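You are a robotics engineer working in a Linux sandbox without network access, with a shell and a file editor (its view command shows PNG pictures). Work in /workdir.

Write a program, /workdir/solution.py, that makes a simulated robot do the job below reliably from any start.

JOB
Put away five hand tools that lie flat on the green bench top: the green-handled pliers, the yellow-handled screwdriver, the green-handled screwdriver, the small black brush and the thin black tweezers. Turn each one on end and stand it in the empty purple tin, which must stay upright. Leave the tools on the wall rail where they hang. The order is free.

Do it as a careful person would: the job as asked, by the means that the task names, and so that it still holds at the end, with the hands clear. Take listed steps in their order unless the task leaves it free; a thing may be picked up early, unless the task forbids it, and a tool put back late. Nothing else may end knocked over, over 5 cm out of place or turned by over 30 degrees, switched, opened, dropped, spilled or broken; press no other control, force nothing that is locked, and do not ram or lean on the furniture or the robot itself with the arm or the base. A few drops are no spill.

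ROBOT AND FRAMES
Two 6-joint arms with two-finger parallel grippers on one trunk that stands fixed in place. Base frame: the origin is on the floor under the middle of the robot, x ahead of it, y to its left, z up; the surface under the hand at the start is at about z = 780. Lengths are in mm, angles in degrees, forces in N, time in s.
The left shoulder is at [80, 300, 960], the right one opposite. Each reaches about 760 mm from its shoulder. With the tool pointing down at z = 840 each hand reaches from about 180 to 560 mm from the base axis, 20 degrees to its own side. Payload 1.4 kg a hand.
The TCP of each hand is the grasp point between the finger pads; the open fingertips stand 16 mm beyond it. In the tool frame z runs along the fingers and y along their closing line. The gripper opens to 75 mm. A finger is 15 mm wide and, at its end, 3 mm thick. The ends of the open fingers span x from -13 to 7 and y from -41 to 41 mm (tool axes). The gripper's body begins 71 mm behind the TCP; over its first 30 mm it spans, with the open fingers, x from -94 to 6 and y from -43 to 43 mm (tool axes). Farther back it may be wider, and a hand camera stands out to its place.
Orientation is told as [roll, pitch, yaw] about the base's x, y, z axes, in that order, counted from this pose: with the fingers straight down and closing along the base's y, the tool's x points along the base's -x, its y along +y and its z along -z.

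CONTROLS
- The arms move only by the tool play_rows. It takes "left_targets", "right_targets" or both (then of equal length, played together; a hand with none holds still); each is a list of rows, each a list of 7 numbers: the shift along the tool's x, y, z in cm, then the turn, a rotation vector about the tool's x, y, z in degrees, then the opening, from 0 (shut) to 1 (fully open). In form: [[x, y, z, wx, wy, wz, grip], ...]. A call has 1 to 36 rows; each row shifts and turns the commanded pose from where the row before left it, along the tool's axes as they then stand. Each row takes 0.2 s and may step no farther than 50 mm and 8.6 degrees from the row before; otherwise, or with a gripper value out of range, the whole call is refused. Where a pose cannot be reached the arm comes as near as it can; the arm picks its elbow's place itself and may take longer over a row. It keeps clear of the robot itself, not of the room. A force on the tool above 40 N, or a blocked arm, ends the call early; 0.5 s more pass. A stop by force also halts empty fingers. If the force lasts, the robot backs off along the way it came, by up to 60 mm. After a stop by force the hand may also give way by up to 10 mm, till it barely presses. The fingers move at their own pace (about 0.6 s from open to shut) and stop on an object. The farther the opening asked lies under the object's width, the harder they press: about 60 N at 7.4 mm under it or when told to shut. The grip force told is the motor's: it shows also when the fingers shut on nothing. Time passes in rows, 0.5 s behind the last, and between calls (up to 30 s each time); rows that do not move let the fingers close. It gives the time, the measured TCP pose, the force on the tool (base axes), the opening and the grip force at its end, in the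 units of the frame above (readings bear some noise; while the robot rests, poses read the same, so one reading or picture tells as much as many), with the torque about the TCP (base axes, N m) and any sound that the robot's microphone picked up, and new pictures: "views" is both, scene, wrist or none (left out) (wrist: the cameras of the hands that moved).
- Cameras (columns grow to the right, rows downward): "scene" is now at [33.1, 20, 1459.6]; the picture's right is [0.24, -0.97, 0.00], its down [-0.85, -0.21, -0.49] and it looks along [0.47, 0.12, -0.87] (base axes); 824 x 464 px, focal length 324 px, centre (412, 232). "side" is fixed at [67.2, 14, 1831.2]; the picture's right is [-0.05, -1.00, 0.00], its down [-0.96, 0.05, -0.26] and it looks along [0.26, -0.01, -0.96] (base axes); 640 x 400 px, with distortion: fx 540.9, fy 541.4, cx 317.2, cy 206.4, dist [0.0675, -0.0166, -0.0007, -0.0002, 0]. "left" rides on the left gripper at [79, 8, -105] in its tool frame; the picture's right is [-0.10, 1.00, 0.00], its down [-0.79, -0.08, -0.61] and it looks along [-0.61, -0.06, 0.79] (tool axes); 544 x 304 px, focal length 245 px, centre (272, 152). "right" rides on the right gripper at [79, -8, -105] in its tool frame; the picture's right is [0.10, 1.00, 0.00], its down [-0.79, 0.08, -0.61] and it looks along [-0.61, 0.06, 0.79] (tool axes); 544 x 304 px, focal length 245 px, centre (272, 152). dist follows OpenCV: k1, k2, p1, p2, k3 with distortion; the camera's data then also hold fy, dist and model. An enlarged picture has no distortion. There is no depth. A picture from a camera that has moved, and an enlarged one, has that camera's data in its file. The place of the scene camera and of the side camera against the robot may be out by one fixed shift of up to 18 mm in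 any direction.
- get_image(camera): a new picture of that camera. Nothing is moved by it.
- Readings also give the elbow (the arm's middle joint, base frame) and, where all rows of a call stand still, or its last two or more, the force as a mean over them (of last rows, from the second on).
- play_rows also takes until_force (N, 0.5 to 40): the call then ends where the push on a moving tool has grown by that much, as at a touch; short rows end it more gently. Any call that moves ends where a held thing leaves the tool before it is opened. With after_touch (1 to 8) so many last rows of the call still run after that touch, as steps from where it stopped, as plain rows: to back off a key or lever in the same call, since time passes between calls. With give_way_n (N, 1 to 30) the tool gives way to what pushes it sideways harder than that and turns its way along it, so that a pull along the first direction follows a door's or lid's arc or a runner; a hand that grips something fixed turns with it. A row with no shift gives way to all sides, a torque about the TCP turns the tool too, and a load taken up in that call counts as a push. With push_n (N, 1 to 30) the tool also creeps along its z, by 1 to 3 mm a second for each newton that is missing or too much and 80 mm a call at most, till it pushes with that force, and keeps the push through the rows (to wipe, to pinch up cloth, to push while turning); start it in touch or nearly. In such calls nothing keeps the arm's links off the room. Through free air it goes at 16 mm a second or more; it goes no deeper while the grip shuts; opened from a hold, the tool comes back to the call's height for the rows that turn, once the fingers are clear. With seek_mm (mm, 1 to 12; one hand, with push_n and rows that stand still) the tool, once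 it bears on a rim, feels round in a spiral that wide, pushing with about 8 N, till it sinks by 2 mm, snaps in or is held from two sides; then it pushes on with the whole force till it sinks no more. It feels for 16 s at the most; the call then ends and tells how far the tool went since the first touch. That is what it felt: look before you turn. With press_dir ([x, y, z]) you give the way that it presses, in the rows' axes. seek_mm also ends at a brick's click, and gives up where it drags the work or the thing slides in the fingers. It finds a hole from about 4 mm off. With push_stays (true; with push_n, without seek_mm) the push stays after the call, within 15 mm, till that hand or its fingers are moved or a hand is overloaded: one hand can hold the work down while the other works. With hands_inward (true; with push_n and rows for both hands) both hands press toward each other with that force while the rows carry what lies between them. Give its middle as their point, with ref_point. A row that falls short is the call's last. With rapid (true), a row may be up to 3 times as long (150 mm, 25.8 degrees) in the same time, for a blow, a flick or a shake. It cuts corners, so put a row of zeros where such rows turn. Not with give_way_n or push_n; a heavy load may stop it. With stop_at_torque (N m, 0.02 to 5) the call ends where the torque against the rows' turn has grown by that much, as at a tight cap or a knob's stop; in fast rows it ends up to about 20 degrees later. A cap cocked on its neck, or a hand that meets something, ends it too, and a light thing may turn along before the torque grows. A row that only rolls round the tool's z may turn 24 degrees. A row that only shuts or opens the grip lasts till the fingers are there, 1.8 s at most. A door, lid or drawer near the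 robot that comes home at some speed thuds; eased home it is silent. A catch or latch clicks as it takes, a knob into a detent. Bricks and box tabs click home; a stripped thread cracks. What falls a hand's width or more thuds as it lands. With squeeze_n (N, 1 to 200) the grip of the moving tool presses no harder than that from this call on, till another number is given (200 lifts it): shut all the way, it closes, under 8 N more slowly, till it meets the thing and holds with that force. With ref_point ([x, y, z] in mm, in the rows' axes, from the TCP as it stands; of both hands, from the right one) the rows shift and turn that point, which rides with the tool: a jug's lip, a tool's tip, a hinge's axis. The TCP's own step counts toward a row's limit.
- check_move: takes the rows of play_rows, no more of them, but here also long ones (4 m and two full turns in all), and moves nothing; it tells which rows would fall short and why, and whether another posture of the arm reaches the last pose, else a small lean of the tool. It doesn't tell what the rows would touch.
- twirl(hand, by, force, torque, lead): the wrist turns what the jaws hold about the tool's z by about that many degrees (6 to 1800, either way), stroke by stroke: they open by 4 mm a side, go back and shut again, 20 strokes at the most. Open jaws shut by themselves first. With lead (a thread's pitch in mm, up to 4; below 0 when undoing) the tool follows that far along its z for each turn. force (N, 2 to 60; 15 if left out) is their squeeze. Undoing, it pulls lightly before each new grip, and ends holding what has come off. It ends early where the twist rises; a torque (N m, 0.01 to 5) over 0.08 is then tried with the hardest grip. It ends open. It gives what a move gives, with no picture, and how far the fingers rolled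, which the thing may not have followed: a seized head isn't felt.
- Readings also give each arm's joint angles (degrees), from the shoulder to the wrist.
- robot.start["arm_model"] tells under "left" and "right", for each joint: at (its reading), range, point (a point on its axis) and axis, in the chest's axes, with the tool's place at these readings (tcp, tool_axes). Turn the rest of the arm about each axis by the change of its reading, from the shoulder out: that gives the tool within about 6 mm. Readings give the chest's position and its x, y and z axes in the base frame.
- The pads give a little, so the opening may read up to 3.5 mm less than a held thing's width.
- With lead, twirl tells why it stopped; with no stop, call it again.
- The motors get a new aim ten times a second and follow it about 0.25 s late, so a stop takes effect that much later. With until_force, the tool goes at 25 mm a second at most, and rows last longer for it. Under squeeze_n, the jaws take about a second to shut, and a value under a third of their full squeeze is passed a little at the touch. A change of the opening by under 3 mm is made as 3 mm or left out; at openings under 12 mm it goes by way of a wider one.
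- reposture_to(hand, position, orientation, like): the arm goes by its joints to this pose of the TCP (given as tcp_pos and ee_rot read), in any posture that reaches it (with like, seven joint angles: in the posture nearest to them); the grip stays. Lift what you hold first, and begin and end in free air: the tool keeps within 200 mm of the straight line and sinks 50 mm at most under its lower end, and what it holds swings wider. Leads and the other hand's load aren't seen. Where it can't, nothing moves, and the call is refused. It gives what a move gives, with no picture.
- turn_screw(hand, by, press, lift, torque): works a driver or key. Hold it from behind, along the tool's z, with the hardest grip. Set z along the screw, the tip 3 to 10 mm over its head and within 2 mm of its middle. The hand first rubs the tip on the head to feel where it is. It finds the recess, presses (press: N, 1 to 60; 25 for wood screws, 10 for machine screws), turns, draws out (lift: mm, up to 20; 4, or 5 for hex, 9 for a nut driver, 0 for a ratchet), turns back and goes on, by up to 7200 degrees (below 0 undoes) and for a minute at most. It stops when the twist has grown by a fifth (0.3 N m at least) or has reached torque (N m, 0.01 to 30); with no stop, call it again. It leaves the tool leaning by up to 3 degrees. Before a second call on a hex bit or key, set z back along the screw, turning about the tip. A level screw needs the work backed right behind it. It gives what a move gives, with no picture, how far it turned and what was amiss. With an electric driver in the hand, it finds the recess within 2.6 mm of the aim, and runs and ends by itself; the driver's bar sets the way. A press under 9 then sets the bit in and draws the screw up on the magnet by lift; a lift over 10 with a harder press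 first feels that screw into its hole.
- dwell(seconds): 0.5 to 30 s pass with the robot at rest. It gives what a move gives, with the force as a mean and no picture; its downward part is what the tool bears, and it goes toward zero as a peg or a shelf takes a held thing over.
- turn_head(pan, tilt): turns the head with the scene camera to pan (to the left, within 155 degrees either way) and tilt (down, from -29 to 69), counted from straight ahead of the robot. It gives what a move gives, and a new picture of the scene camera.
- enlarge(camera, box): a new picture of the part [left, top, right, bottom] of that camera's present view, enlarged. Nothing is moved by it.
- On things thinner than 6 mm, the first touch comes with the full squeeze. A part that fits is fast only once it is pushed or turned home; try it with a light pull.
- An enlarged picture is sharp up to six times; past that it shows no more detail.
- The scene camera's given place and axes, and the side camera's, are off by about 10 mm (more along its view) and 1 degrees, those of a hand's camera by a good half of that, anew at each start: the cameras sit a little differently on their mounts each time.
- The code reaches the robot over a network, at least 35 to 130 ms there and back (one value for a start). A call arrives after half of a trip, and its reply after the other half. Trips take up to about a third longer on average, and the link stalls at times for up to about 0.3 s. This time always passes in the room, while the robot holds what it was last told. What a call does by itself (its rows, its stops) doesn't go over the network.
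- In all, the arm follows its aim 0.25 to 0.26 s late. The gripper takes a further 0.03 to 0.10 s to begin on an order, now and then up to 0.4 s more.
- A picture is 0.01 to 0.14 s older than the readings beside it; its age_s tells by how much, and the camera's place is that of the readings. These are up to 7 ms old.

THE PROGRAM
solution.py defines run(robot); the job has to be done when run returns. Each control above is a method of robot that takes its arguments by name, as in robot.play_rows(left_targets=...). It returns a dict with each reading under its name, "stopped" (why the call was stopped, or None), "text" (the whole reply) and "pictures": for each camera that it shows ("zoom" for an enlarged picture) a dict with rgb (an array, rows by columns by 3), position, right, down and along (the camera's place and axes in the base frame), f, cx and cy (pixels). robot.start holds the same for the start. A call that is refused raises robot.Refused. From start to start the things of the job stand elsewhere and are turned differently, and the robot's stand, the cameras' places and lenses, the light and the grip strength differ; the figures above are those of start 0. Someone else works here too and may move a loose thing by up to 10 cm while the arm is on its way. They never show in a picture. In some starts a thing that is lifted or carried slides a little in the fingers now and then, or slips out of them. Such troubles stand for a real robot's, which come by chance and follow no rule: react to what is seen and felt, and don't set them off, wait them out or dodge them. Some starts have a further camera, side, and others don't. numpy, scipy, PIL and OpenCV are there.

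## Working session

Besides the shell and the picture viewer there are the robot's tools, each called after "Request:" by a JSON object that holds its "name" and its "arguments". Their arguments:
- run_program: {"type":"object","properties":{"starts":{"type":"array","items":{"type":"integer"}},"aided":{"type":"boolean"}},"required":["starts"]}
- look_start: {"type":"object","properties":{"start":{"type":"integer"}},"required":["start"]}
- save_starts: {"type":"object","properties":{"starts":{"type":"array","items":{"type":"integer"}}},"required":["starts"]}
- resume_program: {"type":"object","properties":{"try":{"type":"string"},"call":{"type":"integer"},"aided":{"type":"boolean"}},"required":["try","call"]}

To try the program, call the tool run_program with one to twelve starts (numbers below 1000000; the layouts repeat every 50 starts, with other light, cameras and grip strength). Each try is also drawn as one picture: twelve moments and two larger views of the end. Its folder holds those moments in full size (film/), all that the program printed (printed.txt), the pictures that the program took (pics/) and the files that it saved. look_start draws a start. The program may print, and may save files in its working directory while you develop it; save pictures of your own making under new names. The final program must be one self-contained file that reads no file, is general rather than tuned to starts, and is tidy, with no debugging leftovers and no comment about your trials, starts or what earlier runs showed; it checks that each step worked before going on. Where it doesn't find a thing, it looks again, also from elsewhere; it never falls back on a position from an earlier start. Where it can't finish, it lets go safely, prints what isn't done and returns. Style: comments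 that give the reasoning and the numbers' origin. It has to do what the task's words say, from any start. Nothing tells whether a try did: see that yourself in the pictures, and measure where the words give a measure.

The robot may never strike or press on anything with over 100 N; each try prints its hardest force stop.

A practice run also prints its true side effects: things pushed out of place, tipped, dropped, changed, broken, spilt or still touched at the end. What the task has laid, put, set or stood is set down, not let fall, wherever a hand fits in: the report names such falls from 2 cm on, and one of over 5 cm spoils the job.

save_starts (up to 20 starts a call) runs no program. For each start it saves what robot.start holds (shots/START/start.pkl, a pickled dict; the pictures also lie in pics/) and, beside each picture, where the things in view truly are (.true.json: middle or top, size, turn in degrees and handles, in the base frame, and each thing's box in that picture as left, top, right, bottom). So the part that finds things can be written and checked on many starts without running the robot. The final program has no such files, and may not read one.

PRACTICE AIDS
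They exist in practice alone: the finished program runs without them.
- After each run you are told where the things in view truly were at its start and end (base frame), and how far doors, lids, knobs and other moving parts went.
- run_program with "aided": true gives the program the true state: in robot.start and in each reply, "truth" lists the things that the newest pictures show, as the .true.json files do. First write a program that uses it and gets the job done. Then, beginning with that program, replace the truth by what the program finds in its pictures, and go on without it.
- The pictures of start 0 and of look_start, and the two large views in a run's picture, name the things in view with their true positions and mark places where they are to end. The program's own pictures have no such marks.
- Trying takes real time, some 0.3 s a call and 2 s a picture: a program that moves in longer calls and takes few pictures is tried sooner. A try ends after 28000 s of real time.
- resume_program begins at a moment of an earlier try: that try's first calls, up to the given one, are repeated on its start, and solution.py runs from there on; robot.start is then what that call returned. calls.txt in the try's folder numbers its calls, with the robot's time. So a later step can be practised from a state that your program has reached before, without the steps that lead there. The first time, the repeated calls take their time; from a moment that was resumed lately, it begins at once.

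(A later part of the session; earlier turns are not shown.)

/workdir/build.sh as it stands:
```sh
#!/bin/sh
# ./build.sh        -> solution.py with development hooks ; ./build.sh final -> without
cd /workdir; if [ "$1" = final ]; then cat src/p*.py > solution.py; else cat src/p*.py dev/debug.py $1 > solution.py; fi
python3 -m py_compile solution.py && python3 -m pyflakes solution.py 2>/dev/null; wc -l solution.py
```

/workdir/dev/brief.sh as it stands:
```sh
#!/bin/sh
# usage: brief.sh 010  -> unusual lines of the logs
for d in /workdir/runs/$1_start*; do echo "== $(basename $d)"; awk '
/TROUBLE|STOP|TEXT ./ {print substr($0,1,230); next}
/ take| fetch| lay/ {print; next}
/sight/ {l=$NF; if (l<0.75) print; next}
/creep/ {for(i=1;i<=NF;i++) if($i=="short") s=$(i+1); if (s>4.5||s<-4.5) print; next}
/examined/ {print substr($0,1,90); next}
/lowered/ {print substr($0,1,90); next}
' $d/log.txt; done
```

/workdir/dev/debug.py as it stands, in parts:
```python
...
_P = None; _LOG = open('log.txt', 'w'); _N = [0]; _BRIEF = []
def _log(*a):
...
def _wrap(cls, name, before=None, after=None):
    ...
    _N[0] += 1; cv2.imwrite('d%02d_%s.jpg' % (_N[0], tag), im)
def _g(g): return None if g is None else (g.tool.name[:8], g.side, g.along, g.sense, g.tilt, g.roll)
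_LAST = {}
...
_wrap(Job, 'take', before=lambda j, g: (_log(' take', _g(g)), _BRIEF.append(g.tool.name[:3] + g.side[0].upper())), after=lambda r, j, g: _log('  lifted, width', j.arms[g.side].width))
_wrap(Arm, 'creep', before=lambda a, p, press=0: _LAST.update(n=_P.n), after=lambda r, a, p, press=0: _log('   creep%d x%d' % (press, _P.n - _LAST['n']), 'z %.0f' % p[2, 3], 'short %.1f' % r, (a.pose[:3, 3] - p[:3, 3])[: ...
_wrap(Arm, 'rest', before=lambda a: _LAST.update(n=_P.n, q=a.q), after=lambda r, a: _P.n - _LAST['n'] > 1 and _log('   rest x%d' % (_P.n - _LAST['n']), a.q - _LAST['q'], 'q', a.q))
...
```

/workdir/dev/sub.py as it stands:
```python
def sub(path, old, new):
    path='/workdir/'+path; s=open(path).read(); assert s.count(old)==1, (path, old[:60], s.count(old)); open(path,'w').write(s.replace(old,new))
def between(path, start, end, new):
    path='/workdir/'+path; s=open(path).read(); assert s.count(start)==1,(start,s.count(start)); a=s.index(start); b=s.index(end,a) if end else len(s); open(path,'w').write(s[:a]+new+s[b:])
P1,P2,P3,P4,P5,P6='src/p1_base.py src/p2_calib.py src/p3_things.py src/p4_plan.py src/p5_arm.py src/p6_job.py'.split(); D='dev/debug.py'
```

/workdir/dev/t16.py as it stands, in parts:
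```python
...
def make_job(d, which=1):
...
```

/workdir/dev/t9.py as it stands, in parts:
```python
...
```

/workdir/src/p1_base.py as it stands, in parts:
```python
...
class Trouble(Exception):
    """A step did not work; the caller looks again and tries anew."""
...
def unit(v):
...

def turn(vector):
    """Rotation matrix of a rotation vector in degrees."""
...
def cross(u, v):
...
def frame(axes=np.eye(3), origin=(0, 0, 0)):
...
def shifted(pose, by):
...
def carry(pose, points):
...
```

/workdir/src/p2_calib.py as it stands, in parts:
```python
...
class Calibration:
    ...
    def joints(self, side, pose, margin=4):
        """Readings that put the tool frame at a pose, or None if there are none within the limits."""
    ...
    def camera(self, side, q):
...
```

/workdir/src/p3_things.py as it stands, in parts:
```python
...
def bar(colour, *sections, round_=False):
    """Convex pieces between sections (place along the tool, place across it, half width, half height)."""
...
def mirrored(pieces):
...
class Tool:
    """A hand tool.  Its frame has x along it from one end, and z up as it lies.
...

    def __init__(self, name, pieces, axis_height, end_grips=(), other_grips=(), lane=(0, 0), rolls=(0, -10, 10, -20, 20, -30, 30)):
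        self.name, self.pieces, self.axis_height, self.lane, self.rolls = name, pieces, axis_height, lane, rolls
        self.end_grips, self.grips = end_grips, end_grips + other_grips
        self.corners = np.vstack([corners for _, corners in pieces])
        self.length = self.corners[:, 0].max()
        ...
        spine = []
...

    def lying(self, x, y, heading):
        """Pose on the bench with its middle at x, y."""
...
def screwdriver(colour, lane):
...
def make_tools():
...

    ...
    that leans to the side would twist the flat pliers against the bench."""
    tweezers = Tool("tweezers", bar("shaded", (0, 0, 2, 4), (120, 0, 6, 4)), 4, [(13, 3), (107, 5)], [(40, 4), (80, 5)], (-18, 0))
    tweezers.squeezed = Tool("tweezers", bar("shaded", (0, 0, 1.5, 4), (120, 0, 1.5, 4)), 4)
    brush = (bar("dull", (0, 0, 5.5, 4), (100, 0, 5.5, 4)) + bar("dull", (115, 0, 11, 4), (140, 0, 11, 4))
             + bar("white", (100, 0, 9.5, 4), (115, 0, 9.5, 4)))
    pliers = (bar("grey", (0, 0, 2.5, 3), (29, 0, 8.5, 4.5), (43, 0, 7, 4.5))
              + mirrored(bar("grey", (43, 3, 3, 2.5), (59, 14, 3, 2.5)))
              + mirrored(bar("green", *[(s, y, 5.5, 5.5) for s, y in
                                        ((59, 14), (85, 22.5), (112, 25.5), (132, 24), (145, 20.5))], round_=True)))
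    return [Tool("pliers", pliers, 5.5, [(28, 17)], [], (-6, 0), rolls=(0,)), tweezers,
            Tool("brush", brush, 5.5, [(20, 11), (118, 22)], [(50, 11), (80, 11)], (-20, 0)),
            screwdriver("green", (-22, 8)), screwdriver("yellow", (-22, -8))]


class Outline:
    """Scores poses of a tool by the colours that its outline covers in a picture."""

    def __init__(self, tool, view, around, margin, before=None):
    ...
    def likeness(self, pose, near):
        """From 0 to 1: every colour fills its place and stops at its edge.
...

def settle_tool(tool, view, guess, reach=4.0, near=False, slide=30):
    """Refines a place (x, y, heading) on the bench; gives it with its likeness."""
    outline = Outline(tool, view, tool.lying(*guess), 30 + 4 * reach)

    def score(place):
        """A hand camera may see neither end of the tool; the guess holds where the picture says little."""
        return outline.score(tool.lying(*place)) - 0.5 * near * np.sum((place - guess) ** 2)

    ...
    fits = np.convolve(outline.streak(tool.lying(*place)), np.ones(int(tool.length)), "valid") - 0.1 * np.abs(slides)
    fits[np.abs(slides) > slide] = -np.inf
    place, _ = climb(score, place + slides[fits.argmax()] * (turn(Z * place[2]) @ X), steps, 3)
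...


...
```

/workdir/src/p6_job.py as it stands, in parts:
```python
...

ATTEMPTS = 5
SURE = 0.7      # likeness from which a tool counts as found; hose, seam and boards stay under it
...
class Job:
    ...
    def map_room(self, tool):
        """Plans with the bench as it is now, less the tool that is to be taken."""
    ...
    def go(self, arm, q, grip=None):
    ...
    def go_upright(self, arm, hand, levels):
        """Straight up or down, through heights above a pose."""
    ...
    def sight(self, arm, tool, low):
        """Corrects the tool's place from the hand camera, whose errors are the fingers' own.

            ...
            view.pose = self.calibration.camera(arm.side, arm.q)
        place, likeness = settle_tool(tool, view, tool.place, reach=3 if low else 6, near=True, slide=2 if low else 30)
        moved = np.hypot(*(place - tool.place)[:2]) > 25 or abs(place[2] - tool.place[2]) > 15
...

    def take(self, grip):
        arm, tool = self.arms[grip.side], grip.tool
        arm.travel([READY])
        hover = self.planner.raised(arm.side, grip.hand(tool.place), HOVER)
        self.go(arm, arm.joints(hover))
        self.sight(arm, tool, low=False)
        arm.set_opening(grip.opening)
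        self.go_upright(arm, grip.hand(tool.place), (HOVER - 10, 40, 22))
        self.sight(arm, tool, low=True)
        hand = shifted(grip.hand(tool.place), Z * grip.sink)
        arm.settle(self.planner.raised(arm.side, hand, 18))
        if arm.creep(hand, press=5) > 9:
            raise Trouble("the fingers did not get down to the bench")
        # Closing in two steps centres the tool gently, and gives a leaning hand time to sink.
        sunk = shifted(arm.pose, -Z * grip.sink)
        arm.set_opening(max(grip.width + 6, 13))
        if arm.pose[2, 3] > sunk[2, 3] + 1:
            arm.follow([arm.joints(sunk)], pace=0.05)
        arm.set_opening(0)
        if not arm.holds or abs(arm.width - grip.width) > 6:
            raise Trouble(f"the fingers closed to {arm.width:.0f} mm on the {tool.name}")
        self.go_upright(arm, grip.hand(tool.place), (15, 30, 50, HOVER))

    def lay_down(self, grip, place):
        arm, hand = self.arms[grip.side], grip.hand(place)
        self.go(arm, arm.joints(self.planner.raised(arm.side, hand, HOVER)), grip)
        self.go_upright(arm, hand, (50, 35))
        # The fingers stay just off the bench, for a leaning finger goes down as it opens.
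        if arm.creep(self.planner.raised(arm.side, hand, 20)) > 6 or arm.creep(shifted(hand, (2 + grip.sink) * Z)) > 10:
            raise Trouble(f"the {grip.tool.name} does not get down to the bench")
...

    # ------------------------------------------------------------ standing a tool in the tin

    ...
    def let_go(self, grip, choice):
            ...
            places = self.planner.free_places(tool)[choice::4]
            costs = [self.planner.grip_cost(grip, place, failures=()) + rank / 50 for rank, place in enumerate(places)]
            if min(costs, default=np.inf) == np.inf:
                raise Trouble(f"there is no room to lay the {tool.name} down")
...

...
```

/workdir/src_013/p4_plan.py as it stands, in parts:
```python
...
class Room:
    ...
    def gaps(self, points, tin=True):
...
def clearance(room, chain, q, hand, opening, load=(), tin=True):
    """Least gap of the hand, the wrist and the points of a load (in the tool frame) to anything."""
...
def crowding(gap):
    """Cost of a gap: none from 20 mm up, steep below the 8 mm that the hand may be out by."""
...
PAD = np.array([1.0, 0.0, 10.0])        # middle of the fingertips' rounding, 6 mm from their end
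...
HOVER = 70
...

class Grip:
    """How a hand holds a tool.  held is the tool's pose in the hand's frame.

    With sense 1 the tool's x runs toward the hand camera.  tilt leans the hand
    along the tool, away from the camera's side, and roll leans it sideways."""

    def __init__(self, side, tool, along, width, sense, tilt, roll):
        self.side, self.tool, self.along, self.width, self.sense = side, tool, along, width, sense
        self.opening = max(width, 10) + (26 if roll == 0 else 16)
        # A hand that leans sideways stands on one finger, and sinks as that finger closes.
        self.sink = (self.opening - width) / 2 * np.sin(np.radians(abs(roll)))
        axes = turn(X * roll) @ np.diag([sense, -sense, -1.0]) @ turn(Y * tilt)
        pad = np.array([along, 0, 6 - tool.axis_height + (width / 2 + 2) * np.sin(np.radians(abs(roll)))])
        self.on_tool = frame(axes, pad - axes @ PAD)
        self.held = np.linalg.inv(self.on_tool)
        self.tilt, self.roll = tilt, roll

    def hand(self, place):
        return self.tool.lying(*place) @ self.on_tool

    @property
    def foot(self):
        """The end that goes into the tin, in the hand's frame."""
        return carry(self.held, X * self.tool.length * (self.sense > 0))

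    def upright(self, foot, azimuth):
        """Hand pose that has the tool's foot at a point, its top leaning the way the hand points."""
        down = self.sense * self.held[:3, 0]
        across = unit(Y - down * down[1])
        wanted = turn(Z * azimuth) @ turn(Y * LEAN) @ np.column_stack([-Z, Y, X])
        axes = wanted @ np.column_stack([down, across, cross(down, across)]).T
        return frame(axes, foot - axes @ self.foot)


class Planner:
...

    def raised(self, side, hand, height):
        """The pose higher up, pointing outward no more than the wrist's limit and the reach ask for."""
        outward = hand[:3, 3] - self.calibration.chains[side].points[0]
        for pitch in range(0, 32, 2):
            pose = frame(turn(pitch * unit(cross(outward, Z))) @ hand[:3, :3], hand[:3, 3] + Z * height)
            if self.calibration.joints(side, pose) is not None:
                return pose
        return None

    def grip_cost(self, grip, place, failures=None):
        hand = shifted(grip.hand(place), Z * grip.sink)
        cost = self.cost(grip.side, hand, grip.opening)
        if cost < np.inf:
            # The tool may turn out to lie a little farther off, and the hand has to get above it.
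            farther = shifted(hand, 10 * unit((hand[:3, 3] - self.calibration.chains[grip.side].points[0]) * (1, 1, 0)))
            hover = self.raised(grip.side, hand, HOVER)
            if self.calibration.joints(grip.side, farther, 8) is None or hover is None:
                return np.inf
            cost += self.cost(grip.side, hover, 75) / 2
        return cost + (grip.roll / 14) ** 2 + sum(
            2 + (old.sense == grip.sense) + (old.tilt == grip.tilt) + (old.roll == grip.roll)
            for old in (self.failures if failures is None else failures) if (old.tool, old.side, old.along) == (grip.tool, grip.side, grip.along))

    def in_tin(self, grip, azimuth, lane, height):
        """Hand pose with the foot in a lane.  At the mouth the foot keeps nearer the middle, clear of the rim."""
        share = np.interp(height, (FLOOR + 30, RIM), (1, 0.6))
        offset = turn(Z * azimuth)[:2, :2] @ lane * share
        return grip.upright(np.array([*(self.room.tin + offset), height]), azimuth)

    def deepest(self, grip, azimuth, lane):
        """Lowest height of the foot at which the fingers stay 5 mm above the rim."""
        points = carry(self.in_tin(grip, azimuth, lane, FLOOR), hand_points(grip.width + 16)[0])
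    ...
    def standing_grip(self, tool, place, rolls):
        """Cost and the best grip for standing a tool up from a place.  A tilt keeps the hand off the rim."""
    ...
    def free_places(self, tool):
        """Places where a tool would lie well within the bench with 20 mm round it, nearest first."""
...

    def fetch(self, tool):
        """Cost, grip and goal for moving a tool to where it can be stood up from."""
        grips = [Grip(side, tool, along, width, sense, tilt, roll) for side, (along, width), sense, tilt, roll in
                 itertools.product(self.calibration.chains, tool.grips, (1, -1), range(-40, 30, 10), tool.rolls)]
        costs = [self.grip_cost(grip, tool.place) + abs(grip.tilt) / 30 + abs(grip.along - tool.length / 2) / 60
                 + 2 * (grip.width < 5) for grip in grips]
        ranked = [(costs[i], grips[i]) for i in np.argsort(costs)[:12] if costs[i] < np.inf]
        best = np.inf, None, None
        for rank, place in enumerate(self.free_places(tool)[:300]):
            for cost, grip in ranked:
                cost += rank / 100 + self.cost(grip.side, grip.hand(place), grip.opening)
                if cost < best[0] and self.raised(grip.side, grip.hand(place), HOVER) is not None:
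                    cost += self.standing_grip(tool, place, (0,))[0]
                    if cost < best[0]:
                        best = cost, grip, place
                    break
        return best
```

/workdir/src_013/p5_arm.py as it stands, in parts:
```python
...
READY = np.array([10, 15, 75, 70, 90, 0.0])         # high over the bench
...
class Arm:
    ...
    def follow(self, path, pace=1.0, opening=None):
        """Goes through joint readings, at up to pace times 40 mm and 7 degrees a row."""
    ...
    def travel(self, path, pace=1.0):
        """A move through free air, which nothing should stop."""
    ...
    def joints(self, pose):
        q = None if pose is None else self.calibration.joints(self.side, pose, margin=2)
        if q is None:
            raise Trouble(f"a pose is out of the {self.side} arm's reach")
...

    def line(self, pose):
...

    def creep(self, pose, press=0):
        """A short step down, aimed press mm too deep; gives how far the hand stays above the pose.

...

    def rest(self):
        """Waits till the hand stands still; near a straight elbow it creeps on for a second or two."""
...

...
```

```bash
cd /workdir && cp -r src src_016 && cd dev && python3 - <<'E'
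from sub import *
between(P4,'class Grip:','    @property\n    def foot','''class Grip:
    """How a hand holds a tool.  held is the tool's pose in the hand's frame.

    With sense 1 the tool's x runs toward the hand camera.  tilt leans the hand
    along the tool, away from the camera's side, and roll leans it sideways.
    With skew the fingers come down aslant and turn the tool as they close."""

    def __init__(self, side, tool, along, width, sense, tilt, roll, skew=0):
        self.side, self.tool, self.along, self.width, self.sense = side, tool, along, width, sense
        self.tilt, self.roll, self.skew = tilt, roll, skew
        lean, slant = np.sin(np.radians(abs(roll))), np.radians(abs(skew))
        # Room to aim in: 13 mm a side, or 8 for a leaning hand.  A fingertip is 12 mm wide.
        self.opening = round((max(width, 10) + (16 if roll or skew else 26) + 12 * np.sin(slant)) / np.cos(slant))
        # A hand that leans sideways stands on one finger, and sinks as that finger closes.
        self.sink = (self.opening - width) / 2 * lean
        axes = turn(X * roll) @ np.diag([sense, -sense, -1.0]) @ turn(Y * tilt)
        pad = np.array([along, 0, 6 - tool.axis_height + (width / 2 + 2) * lean])
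        self.on_tool = frame(axes, pad - axes @ PAD)
        self.held = np.linalg.inv(self.on_tool)

    def hand(self, place):
        """Pose of the hand that holds the tool lying at a place."""
        return self.tool.lying(*place) @ self.on_tool

    def turned(self, place, share=1.0):
        """Where the closing fingers turn the tool to, or have after a share of the way."""
        pivot = carry(self.tool.lying(*place), X * self.along)[:2]
        return (*(pivot + turn(Z * self.skew * share)[:2, :2] @ (place[:2] - pivot)), place[2] + self.skew * share)

    def landing(self, place):
        """Pose of the open hand on the bench, about to take the tool."""
        return shifted(self.hand(self.turned(place)), Z * self.sink)

''')
between(P4,'    def raised(','    def in_tin','''    def raised(self, side, hand, height):
        """The pose higher up.  If the wrist's limit or the reach ask for it, it points outward a little."""
        outward = hand[:3, 3] - self.calibration.chains[side].points[0]
        for pitch in range(0, 7 + int(height / 3), 2):
            pose = frame(turn(pitch * unit(cross(outward, Z))) @ hand[:3, :3], hand[:3, 3] + Z * height)
            if self.calibration.joints(side, pose) is not None:
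                return pose
        return shifted(hand, Z * height)

    def landing_cost(self, side, hand, opening):
        """The place may turn out to be a little farther off, and the hand has to get above it."""
        farther = shifted(hand, 10 * unit((hand[:3, 3] - self.calibration.chains[side].points[0]) * (1, 1, 0)))
        if self.calibration.joints(side, farther, margin=8) is None:
            return np.inf
        cost = self.cost(side, hand, opening)
        return cost if cost == np.inf else cost + self.cost(side, self.raised(side, hand, HOVER), 75) / 2

    def awkwardness(self, grip):
        """What speaks against a grip wherever the tool lies: its angles, and failures of grips like it."""
        alike = [old for old in self.failures if (old.tool, old.side, old.along) == (grip.tool, grip.side, grip.along)]
        return ((grip.roll / 14) ** 2 + abs(grip.skew) / 12
                + sum(2 + (old.sense == grip.sense) + (old.tilt == grip.tilt) + (old.roll == grip.roll) for old in alike))

    def grip_cost(self, grip, place):
        cost = self.awkwardness(grip) + self.landing_cost(grip.side, grip.landing(place), grip.opening)
        if grip.skew and cost < np.inf:
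            swept = [carry(grip.tool.lying(*grip.turned(place, share)), grip.tool.spine) for share in (0.5, 0.75, 1)]
            cost += crowding(self.room.gaps(np.vstack(swept)).min()) / 2
        return cost

''')
between(P4,'    def fetch(',None,'''    def fetch(self, tool):
        """Cost, grip and goal for moving a tool to where it can be stood up from."""
        grips = [Grip(side, tool, along, width, sense, tilt, roll, skew) for side, (along, width), sense, tilt, roll, skew in
                 itertools.product(self.calibration.chains, tool.grips, (1, -1), range(-40, 30, 10), tool.rolls, tool.skews)
                 if not skew or 25 < along < tool.length - 25]      # aslant, a finger would pass the end
        extras = {grip: abs(grip.tilt) / 30 + abs(grip.along - tool.length / 2) / 60 + 2 * (grip.width < 5) for grip in grips}
        ranked = []
        for grip in sorted(grips, key=lambda g: extras[g] + self.awkwardness(g)):
            if len(ranked) == 12 and extras[grip] + self.awkwardness(grip) > ranked[-1][0]:
                break
            cost = extras[grip] + self.grip_cost(grip, tool.place)
            if cost < np.inf:
                ranked = sorted(ranked + [(cost, grip)], key=lambda option: option[0])[:12]
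        best = np.inf, None, None
        for rank, place in enumerate(self.free_places(tool)[:300]):
            for cost, grip in ranked:
                cost += rank / 100
                if cost < best[0]:
                    cost += self.landing_cost(grip.side, grip.hand(place), grip.width + 12)
                if cost < best[0]:
                    cost += self.standing_grip(tool, place, (0,))[0]
                    if cost < best[0]:
                        best = cost, grip, place
                    break
        return best
''')
sub(P3,'''    def __init__(self, name, pieces, axis_height, end_grips=(), other_grips=(), lane=(0, 0), rolls=(0, -10, 10, -20, 20, -30, 30)):
        self.name, self.pieces, self.axis_height, self.lane, self.rolls = name, pieces, axis_height, lane, rolls
        self.end_grips, self.grips = end_grips, end_grips + other_grips
''','''    def __init__(self, name, pieces, axis_height, end_grips=(), other_grips=(), lane=(0, 0)):
        self.name, self.pieces, self.axis_height, self.lane = name, pieces, axis_height, lane
        self.end_grips, self.grips = end_grips, end_grips + other_grips
        self.rolls, self.skews = (0, -10, 10, -20, 20, -30, 30), (0,)       # the angles that a grip may have
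''')
between(P3,'    tweezers = Tool("tweezers", bar("shaded", (0, 0, 2, 4)','\n\nclass Outline','''    tweezers = Tool("tweezers", bar("shaded", (0, 0, 2, 4), (120, 0, 6, 4)), 4,
                    [(13, 3), (107, 5)], [(26, 3), (48, 4), (72, 5), (94, 5)], (-18, 0))
    tweezers.squeezed = Tool("tweezers", bar("shaded", (0, 0, 1.5, 4), (120, 0, 1.5, 4)), 4)
    tweezers.skews = (0, -25, 25, -45, 45)
    pieces = (bar("dull", (0, 0, 5.5, 4), (100, 0, 5.5, 4)) + bar("dull", (115, 0, 11, 4), (140, 0, 11, 4))
              + bar("white", (100, 0, 9.5, 4), (115, 0, 9.5, 4)))
    brush = Tool("brush", pieces, 5.5, [(20, 11), (118, 22)], [(50, 11), (80, 11)], (-20, 0))
    pieces = (bar("grey", (0, 0, 2.5, 3), (29, 0, 8.5, 4.5), (43, 0, 7, 4.5))
              + mirrored(bar("grey", (43, 3, 3, 2.5), (59, 14, 3, 2.5)))
              + mirrored(bar("green", *[(s, y, 5.5, 5.5) for s, y in
                                        ((59, 14), (85, 22.5), (112, 25.5), (132, 24), (145, 20.5))], round_=True)))
    pliers = Tool("pliers", pieces, 5.5, [(28, 17)], [], (-6, 0))
    pliers.rolls = (0,)
    return [pliers, tweezers, brush, screwdriver("green", (-22, 8)), screwdriver("yellow", (-22, -8))]
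''')
sub(D,'(g.tool.name[:8], g.side, g.along, g.sense, g.tilt, g.roll)','(g.tool.name[:8], g.side, g.along, g.sense, g.tilt, g.roll, g.skew)')
E
cd /workdir; cat dev/load.py dev/t13.py | head -40; ./build.sh; cd dev; cat > t18.py <<'E'
from t16 import *
import time
for run in sys.argv[1:]:
    j=make_job('/workdir/runs/'+run); T=j.tools[1]
    if T.place is None: print(run,'none'); continue
    j.map_room(T); P=j.planner; t=time.time()
    f=P.fetch(T); g=f[1]; s=P.standing_grip(T,T.place,T.rolls)
    d=lambda g: g and (g.side,g.along,g.sense,g.tilt,g.roll,g.skew)
    print(run,T.place,'fetch %.1f'%f[0],d(g),f[2],'stand %.1f'%s[0],d(s[1]),'t %.1f'%(time.time()-t))
    if len(sys.argv)==2:
        rows=[]
        for (along,width),sense,tilt,roll,skew in itertools.product(T.grips,(1,-1),range(-50,40,10),range(-40,41,10),range(-60,61,15)):
            g=Grip('left',T,along,width,sense,tilt,roll,skew); c=P.grip_cost(g,T.place); h=g.landing(T.place)
            if c<np.inf: q=j.calibration.joints('left',h); rows.append((c,d(g),clearance(P.room,j.calibration.chains['left'],q,h,g.opening),q))
        for r in sorted(rows,key=lambda r:r[0])[:25]: print('%.1f'%r[0],r[1],'gap %.1f'%r[2],r[3])
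E
python3 t18.py 016_start57
```

```text
import glob,pickle,time,sys
DBG=[]
exec(''.join(open(f).read() for f in sorted(glob.glob('/workdir/src/p*.py'))))
from mont import mont
np.set_printoptions(suppress=True,precision=1,linewidth=200)
def dec(c): return {**c,'rgb':cv2.imdecode(c['rgb'],1)[...,::-1].copy()}
def tool_pose(r,h):
    a=r[h+'_ee_rot']; return frame(turn(Z*a[2])@turn(Y*a[1])@turn(X*a[0])@DOWNWARD,r[h+'_tcp_pos'])
from t9 import *
class Fake: pass
def survey_data(d):
    n=int(d.split('start')[-1]); start=pickle.load(open(f'/workdir/shots/{n%50}/start.pkl','rb'))
    cal=Calibration(start); fs=sorted(glob.glob(d+'/pics/*.png'))
    tiles=[pic(f) for f in fs if f.endswith('zoom.png')][:4]
    shots={}
    for side in ('left','right'):
        ch=cal.chains[side]; v0=pic(d+f'/pics/000_{side}.png')
        cal.mounts[side]=np.linalg.inv(ch.forward(ch.zero))@v0.read
        shots[side]=[]
        for f in [f for f in fs if f.endswith(side+'.png')][1:7]:
            v=pic(f); q=ch.inverse(v.read@np.linalg.inv(cal.mounts[side]))
            v.pose=cal.mount(side); v.open=~grow(v.draw(hand_solids(75)[:-2]),22); v.pose=v.read
            shots[side].append((q,v))
    return cal,tiles,shots
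if __name__=='__main__':
    cal,tiles,shots=survey_data('/workdir/runs/'+sys.argv[1])
    cal.chart(tiles)
    import load
    mp=match_patches
    for side in shots:
        for q,v in shots[side]: print(side,q,cal.learn(side,q,v,True))
        cal.find_fingertips(side,[v for _,v in shots[side]])
    for it in range(2):
      for side in shots:
        for q,v in shots[side]:
            v.pose=cal.hand(side,q)@cal.mount(side); print(side,'again',v.pose[:3,3]-v.read[:3,3],rotation_vector(v.pose[:3,:3]@v.read[:3,:3].T),cal.learn(side,q,v,True))
    print(cal.x[:6]); print(cal.x[6:].reshape(-1,6))
1613 solution.py
016_start57 [648.2 261.6 106.5] fetch 8.0 ('left', 72, 1, 20, -20, -25) (390, 210, 150) stand inf None t 1.7
4.3 ('left', 48, -1, -40, -10, -45) gap 22.3 [ 10.8  67.5  45.3  41.7 124.1  65.9]
4.5 ('left', 26, 1, 0, -20, -30) gap 31.6 [ 10.3  67.9  42.7  46.7  87.9 -95.9]
4.5 ('left', 48, 1, 0, -20, -30) gap 20.6 [  8.1  64.3  49.8  43.2  87.2 -97.9]
4.8 ('left', 48, 1, 10, -20, -30) gap 17.7 [ 11.4  65.5  49.7  41.8  98.4 -94.8]
5.0 ('left', 48, 1, -10, -20, -15) gap 9.3 [  6.5  65.5  46.8  43.8  81.8 -85.3]
5.0 ('left', 72, 1, 0, -20, -15) gap 10.6 [  7.4  65.2  48.2  44.1  92.1 -84.4]
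5.2 ('left', 72, 1, 20, -20, -30) gap 15.9 [ 12.1  64.6  55.   37.4 108.7 -94.2]
5.2 ('left', 48, 1, -10, -20, -30) gap 15.0 [   4.7   65.2   46.7   46.9   76.  -101.2]
5.4 ('left', 26, -1, -20, -20, -30) gap 13.0 [  7.4  66.9  43.8  44.7 107.   81.2]
5.5 ('left', 26, -1, -40, -10, -60) gap 22.1 [ 11.2  62.8  55.2  28.3 117.4  50.6]
5.6 ('left', 26, -1, -30, -20, -30) gap 11.5 [ 10.7  67.5  43.9  44.7 118.2  84.3]
5.7 ('left', 72, -1, -40, -10, -45) gap 10.0 [  8.5  63.3  53.8  35.9 123.1  63.3]
5.8 ('left', 13, 1, 10, -20, -45) gap 23.3 [  12.8   64.7   50.9   39.8   93.5 -107.6]
5.8 ('left', 13, -1, -20, -20, -45) gap 25.6 [  6.9  66.9  43.8  40.9 100.7  66.5]
5.8 ('left', 26, 1, 10, -20, -45) gap 25.0 [  11.6   62.7   55.    37.7   93.  -108.7]
5.8 ('left', 26, -1, -20, -20, -45) gap 22.7 [  5.6  64.9  47.8  38.7 100.1  65.3]
5.9 ('left', 26, -1, -30, -20, -45) gap 18.8 [  8.8  61.3  56.4  30.9 111.   67.3]
6.0 ('left', 72, -1, -30, -10, -45) gap 7.7 [  5.4  66.8  44.   45.2 112.8  62.3]
6.1 ('left', 26, 1, -20, -20, -15) gap 6.9 [  5.3  66.7  44.6  43.6  71.3 -86.1]
6.2 ('left', 48, -1, -40, -20, -30) gap 7.8 [ 11.8  65.6  50.   40.7 128.6  85.3]
6.5 ('left', 48, -1, -40, -10, -60) gap 12.4 [  9.1  59.7  61.5  24.3 116.3  48.5]
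6.6 ('left', 48, -1, -30, -10, -60) gap 11.3 [  6.4  65.3  46.9  38.8 107.1  48.5]
6.8 ('left', 48, 1, 20, -20, -45) gap 12.0 [  12.5   59.7   64.7   28.5  103.1 -108.2]
6.9 ('left', 26, 1, 20, -20, -45) gap 11.4 [  14.6   62.8   58.5   32.1  104.  -106.3]
7.0 ('left', 48, -1, -40, -20, -45) gap 10.6 [  9.9  57.3  67.3  20.7 121.   66.6]
```

```bash
cd /workdir/dev && python3 - <<'E'
from sub import *
sub(P4,'''        lean, slant = np.sin(np.radians(abs(roll))), np.radians(abs(skew))
''','''        self.lean, slant = np.sin(np.radians(abs(roll))), np.radians(abs(skew))
''')
sub(P4,'''        # A hand that leans sideways stands on one finger, and sinks as that finger closes.
        self.sink = (self.opening - width) / 2 * lean
''','')
sub(P4,'(width / 2 + 2) * lean])','(width / 2 + 2) * self.lean])')
sub(P4,'''        """Pose of the open hand on the bench, about to take the tool."""
        return shifted(self.hand(self.turned(place)), Z * self.sink)
''','''        """Pose of the open hand on the bench, about to take the tool.

        A hand that leans sideways stands on one finger, and sinks as that closes.  The other one
        gets below the tool's top only late, so the tool is left nearer the finger that stands."""
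        catch = min(self.opening, (2 * self.tool.axis_height - 2) / max(self.lean, 0.01))
        offset = (0, np.sign(self.roll) * (self.opening - catch) / 4, (self.opening - self.width) / 2 * self.lean)
        return self.tool.lying(*self.turned(place)) @ shifted(self.on_tool, offset)
''')
sub(P3,'''def settle_tool(tool, view, guess, reach=4.0, near=False, slide=30):
    """Refines a place (x, y, heading) on the bench; gives it with its likeness."""
''','''def settle_tool(tool, view, guess, reach=4.0, near=False, firm=False):
    """Refines a place (x, y, heading) on the bench; gives it with its likeness.

    near: the view is a hand camera's.  firm: the guess is out mainly across the tool."""
''')
sub(P3,'''- 0.5 * near * np.sum((place - guess) ** 2)''','''- near * (place - guess) ** 2 @ (0.5, 0.5, 10 if firm else 0.5)''')
sub(P3,'''fits[np.abs(slides) > slide] = -np.inf''','''fits[firm & (np.abs(slides) > 2)] = -np.inf''')
sub(P6,'near=True, slide=2 if low else 30)','near=True, firm=low)')
sub(D,'near=False, slide=30)','near=False, firm=False)')
between(P6,'    def take(self, grip):','    # ------------------------------------------------------------ standing','''    def take(self, grip):
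        arm, tool = self.arms[grip.side], grip.tool
        arm.travel([READY])
        self.go(arm, arm.joints(self.planner.raised(arm.side, grip.landing(tool.place), HOVER)))
        self.sight(arm, tool, low=False)
        arm.set_opening(grip.opening)
        self.go_upright(arm, grip.landing(tool.place), (HOVER - 10, 40, 22))
        self.sight(arm, tool, low=True)
        hand = grip.landing(tool.place)
        arm.settle(self.planner.raised(arm.side, hand, 18))
        if arm.land(self.planner.raised(arm.side, hand, 0), on_bench=hand[0, 3] > self.front + 10) > 9:
            raise Trouble("the fingers did not get down to the bench")
        arm.pinch(grip.width)
        if not arm.holds or abs(arm.width - grip.width) > 6:
            raise Trouble(f"the fingers closed to {arm.width:.0f} mm on the {tool.name}")
        self.go_upright(arm, hand, (15, 30, 50, HOVER))

    def lay_down(self, grip, place):
        arm, hand = self.arms[grip.side], grip.hand(place)
        self.go(arm, arm.joints(self.planner.raised(arm.side, hand, HOVER)), grip)
        self.go_upright(arm, hand, (50, 35))
        # The fingers stay just off the bench, for a leaning finger goes down as it opens.
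        if arm.creep(self.planner.raised(arm.side, hand, 20)) > 6 or arm.creep(shifted(hand, (2 + 8 * grip.lean) * Z)) > 10:
            raise Trouble(f"the {grip.tool.name} does not get down to the bench")
        arm.set_opening(grip.width + 12)
        grip.tool.place = np.array(place, float)
        self.go_upright(arm, hand, (15, 30, 50, HOVER))

''')
sub(P6,'''            costs = [self.planner.grip_cost(grip, place, failures=()) + rank / 50 for rank, place in enumerate(places)]
''','''            costs = [self.planner.landing_cost(arm.side, grip.hand(place), grip.width + 12) + rank / 50
                     for rank, place in enumerate(places)]
''')
sub(P6,'ATTEMPTS = 5','ATTEMPTS = 7')
sub(P5,'''        q = None if pose is None else self.calibration.joints(self.side, pose, margin=2)
''','''        q = self.calibration.joints(self.side, pose, margin=2)
''')
between(P5,'    def creep(self','    def rest(self','''    def step_down(self, pose):
        """Gives the turn that the joints still owe.

        A stop on force would trip on the joints' friction.  But the joints yield by 2 mm a newton,
        so a blocked step of 20 mm presses with some 10 N at most, and shows in the readings."""
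        stopped = self.follow(self.line(pose), pace=0.2)
        if stopped:
            raise Trouble(f"the {self.side} hand was stopped on its way down: {stopped}")
        return self.joints(pose) - self.q

    def creep(self, pose):
        """A short step down; gives how far the hand stays above the pose."""
        owed = np.zeros(6)
        for _ in range(2):
            owed += self.step_down(pose)
            short = self.pose[2, 3] - pose[2, 3]
            if short < 4:
                return short
            if short > 12:      # more than friction leaves over
                break
        self.follow([self.q - 0.7 * owed])      # eases off
        return short

    def land(self, pose, on_bench):
        """Goes down to a pose, and on till the bench stops the fingers; gives how far above the pose they end.

        Far out, the hand may be a centimetre higher than it is reckoned."""
        self.step_down(pose)
        for _ in range(4 * on_bench):
            height = self.pose[2, 3]
            self.step_down(shifted(pose, (height - 6 - pose[2, 3]) * Z))
            if self.pose[2, 3] > height - 2.5:
                break
        return self.pose[2, 3] - pose[2, 3]

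    def pinch(self, width):
        """Closing in steps centres the tool gently, and lets a leaning hand follow its lower finger down."""
        landed, wide = self.pose, self.opening
        for opening in np.arange(max(width + 6, 13), wide - 5, 13)[::-1]:
            self.set_opening(opening)
            sunk = shifted(landed, -Z * abs(landed[2, 1]) * (wide - opening + 8) / 2)
            if self.pose[2, 3] > sunk[2, 3] + 1:
                self.follow([self.joints(sunk)], pace=0.05)
        self.set_opening(0)

''')
sub(D,"_wrap(Arm, 'creep', before=lambda a, p, press=0: _LAST.update(n=_P.n), after=lambda r, a, p, press=0: _log('   creep%d x%d' % (press, _P.n - _LAST['n']),",
"""_wrap(Arm, 'step_down', after=lambda r, a, p: _LAST.setdefault('zs', []).append((round(a.pose[2, 3], 1), a.readings[a.side + '_force'][2])))
_wrap(Arm, 'land', before=lambda a, p, on_bench: _LAST.update(zs=[]), after=lambda r, a, p, on_bench: _log('   landed z %.0f short %.1f' % (p[2, 3], r), np.array(_LAST['zs']).tolist(), (a.pose[:3, 3] - p[:3, 3])[:2], a.readings[a.side + '_force']))
_wrap(Arm, 'pinch', before=lambda a, w: _LAST.update(z=a.pose[2, 3]), after=lambda r, a, w: _log('   pinched: sank %.1f' % (_LAST['z'] - a.pose[2, 3]), a.readings[a.side + '_force'], 'w', a.width))
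_wrap(Arm, 'creep', before=lambda a, p: _LAST.update(n=_P.n), after=lambda r, a, p: _log('   creep x%d' % (_P.n - _LAST['n']),""")
E
cd /workdir && ./build.sh && sed -i 's#/ take| fetch| lay/#/ take| fetch| lay| landed| pinched/#' dev/brief.sh && cd dev && python3 t18.py 016_start57 016_start54 015_start53 015_start52 013_start9 014_start18 013_start6
```

```text
1642 solution.py
016_start57 [648.2 261.6 106.5] fetch 7.2 ('left', 72, 1, 10, -20, -25) (390, 210, 150) stand inf None t 1.5
016_start54 [546.1 231.7 342.6] fetch 3.4 ('left', 72, -1, -10, 0, 25) (450, 0, 330) stand inf None t 1.0
015_start53 [638.8 289.4 322.9] fetch 5.1 ('left', 72, -1, -40, -10, 25) (390, 150, 30) stand inf None t 0.9
015_start52 [628.5 280.3 164.3] fetch 4.9 ('left', 72, 1, -30, -10, 25) (300, -240, 90) stand inf None t 1.2
013_start9 [616.2 260.  268. ] fetch 4.1 ('left', 72, -1, 0, 20, 0) (390, 120, 240) stand 5.4 ('left', 107, -1, 0, 20, 0) t 1.4
014_start18 [616.  250.7   2.2] fetch 2.3 ('left', 72, -1, -30, 0, 0) (450, 240, 60) stand inf None t 0.9
013_start6 [398.   51.8   1.3] fetch 4.5 ('left', 107, -1, 0, -10, 0) (300, 150, 330) stand 4.7 ('left', 107, -1, 0, -10, 0) t 1.8
```

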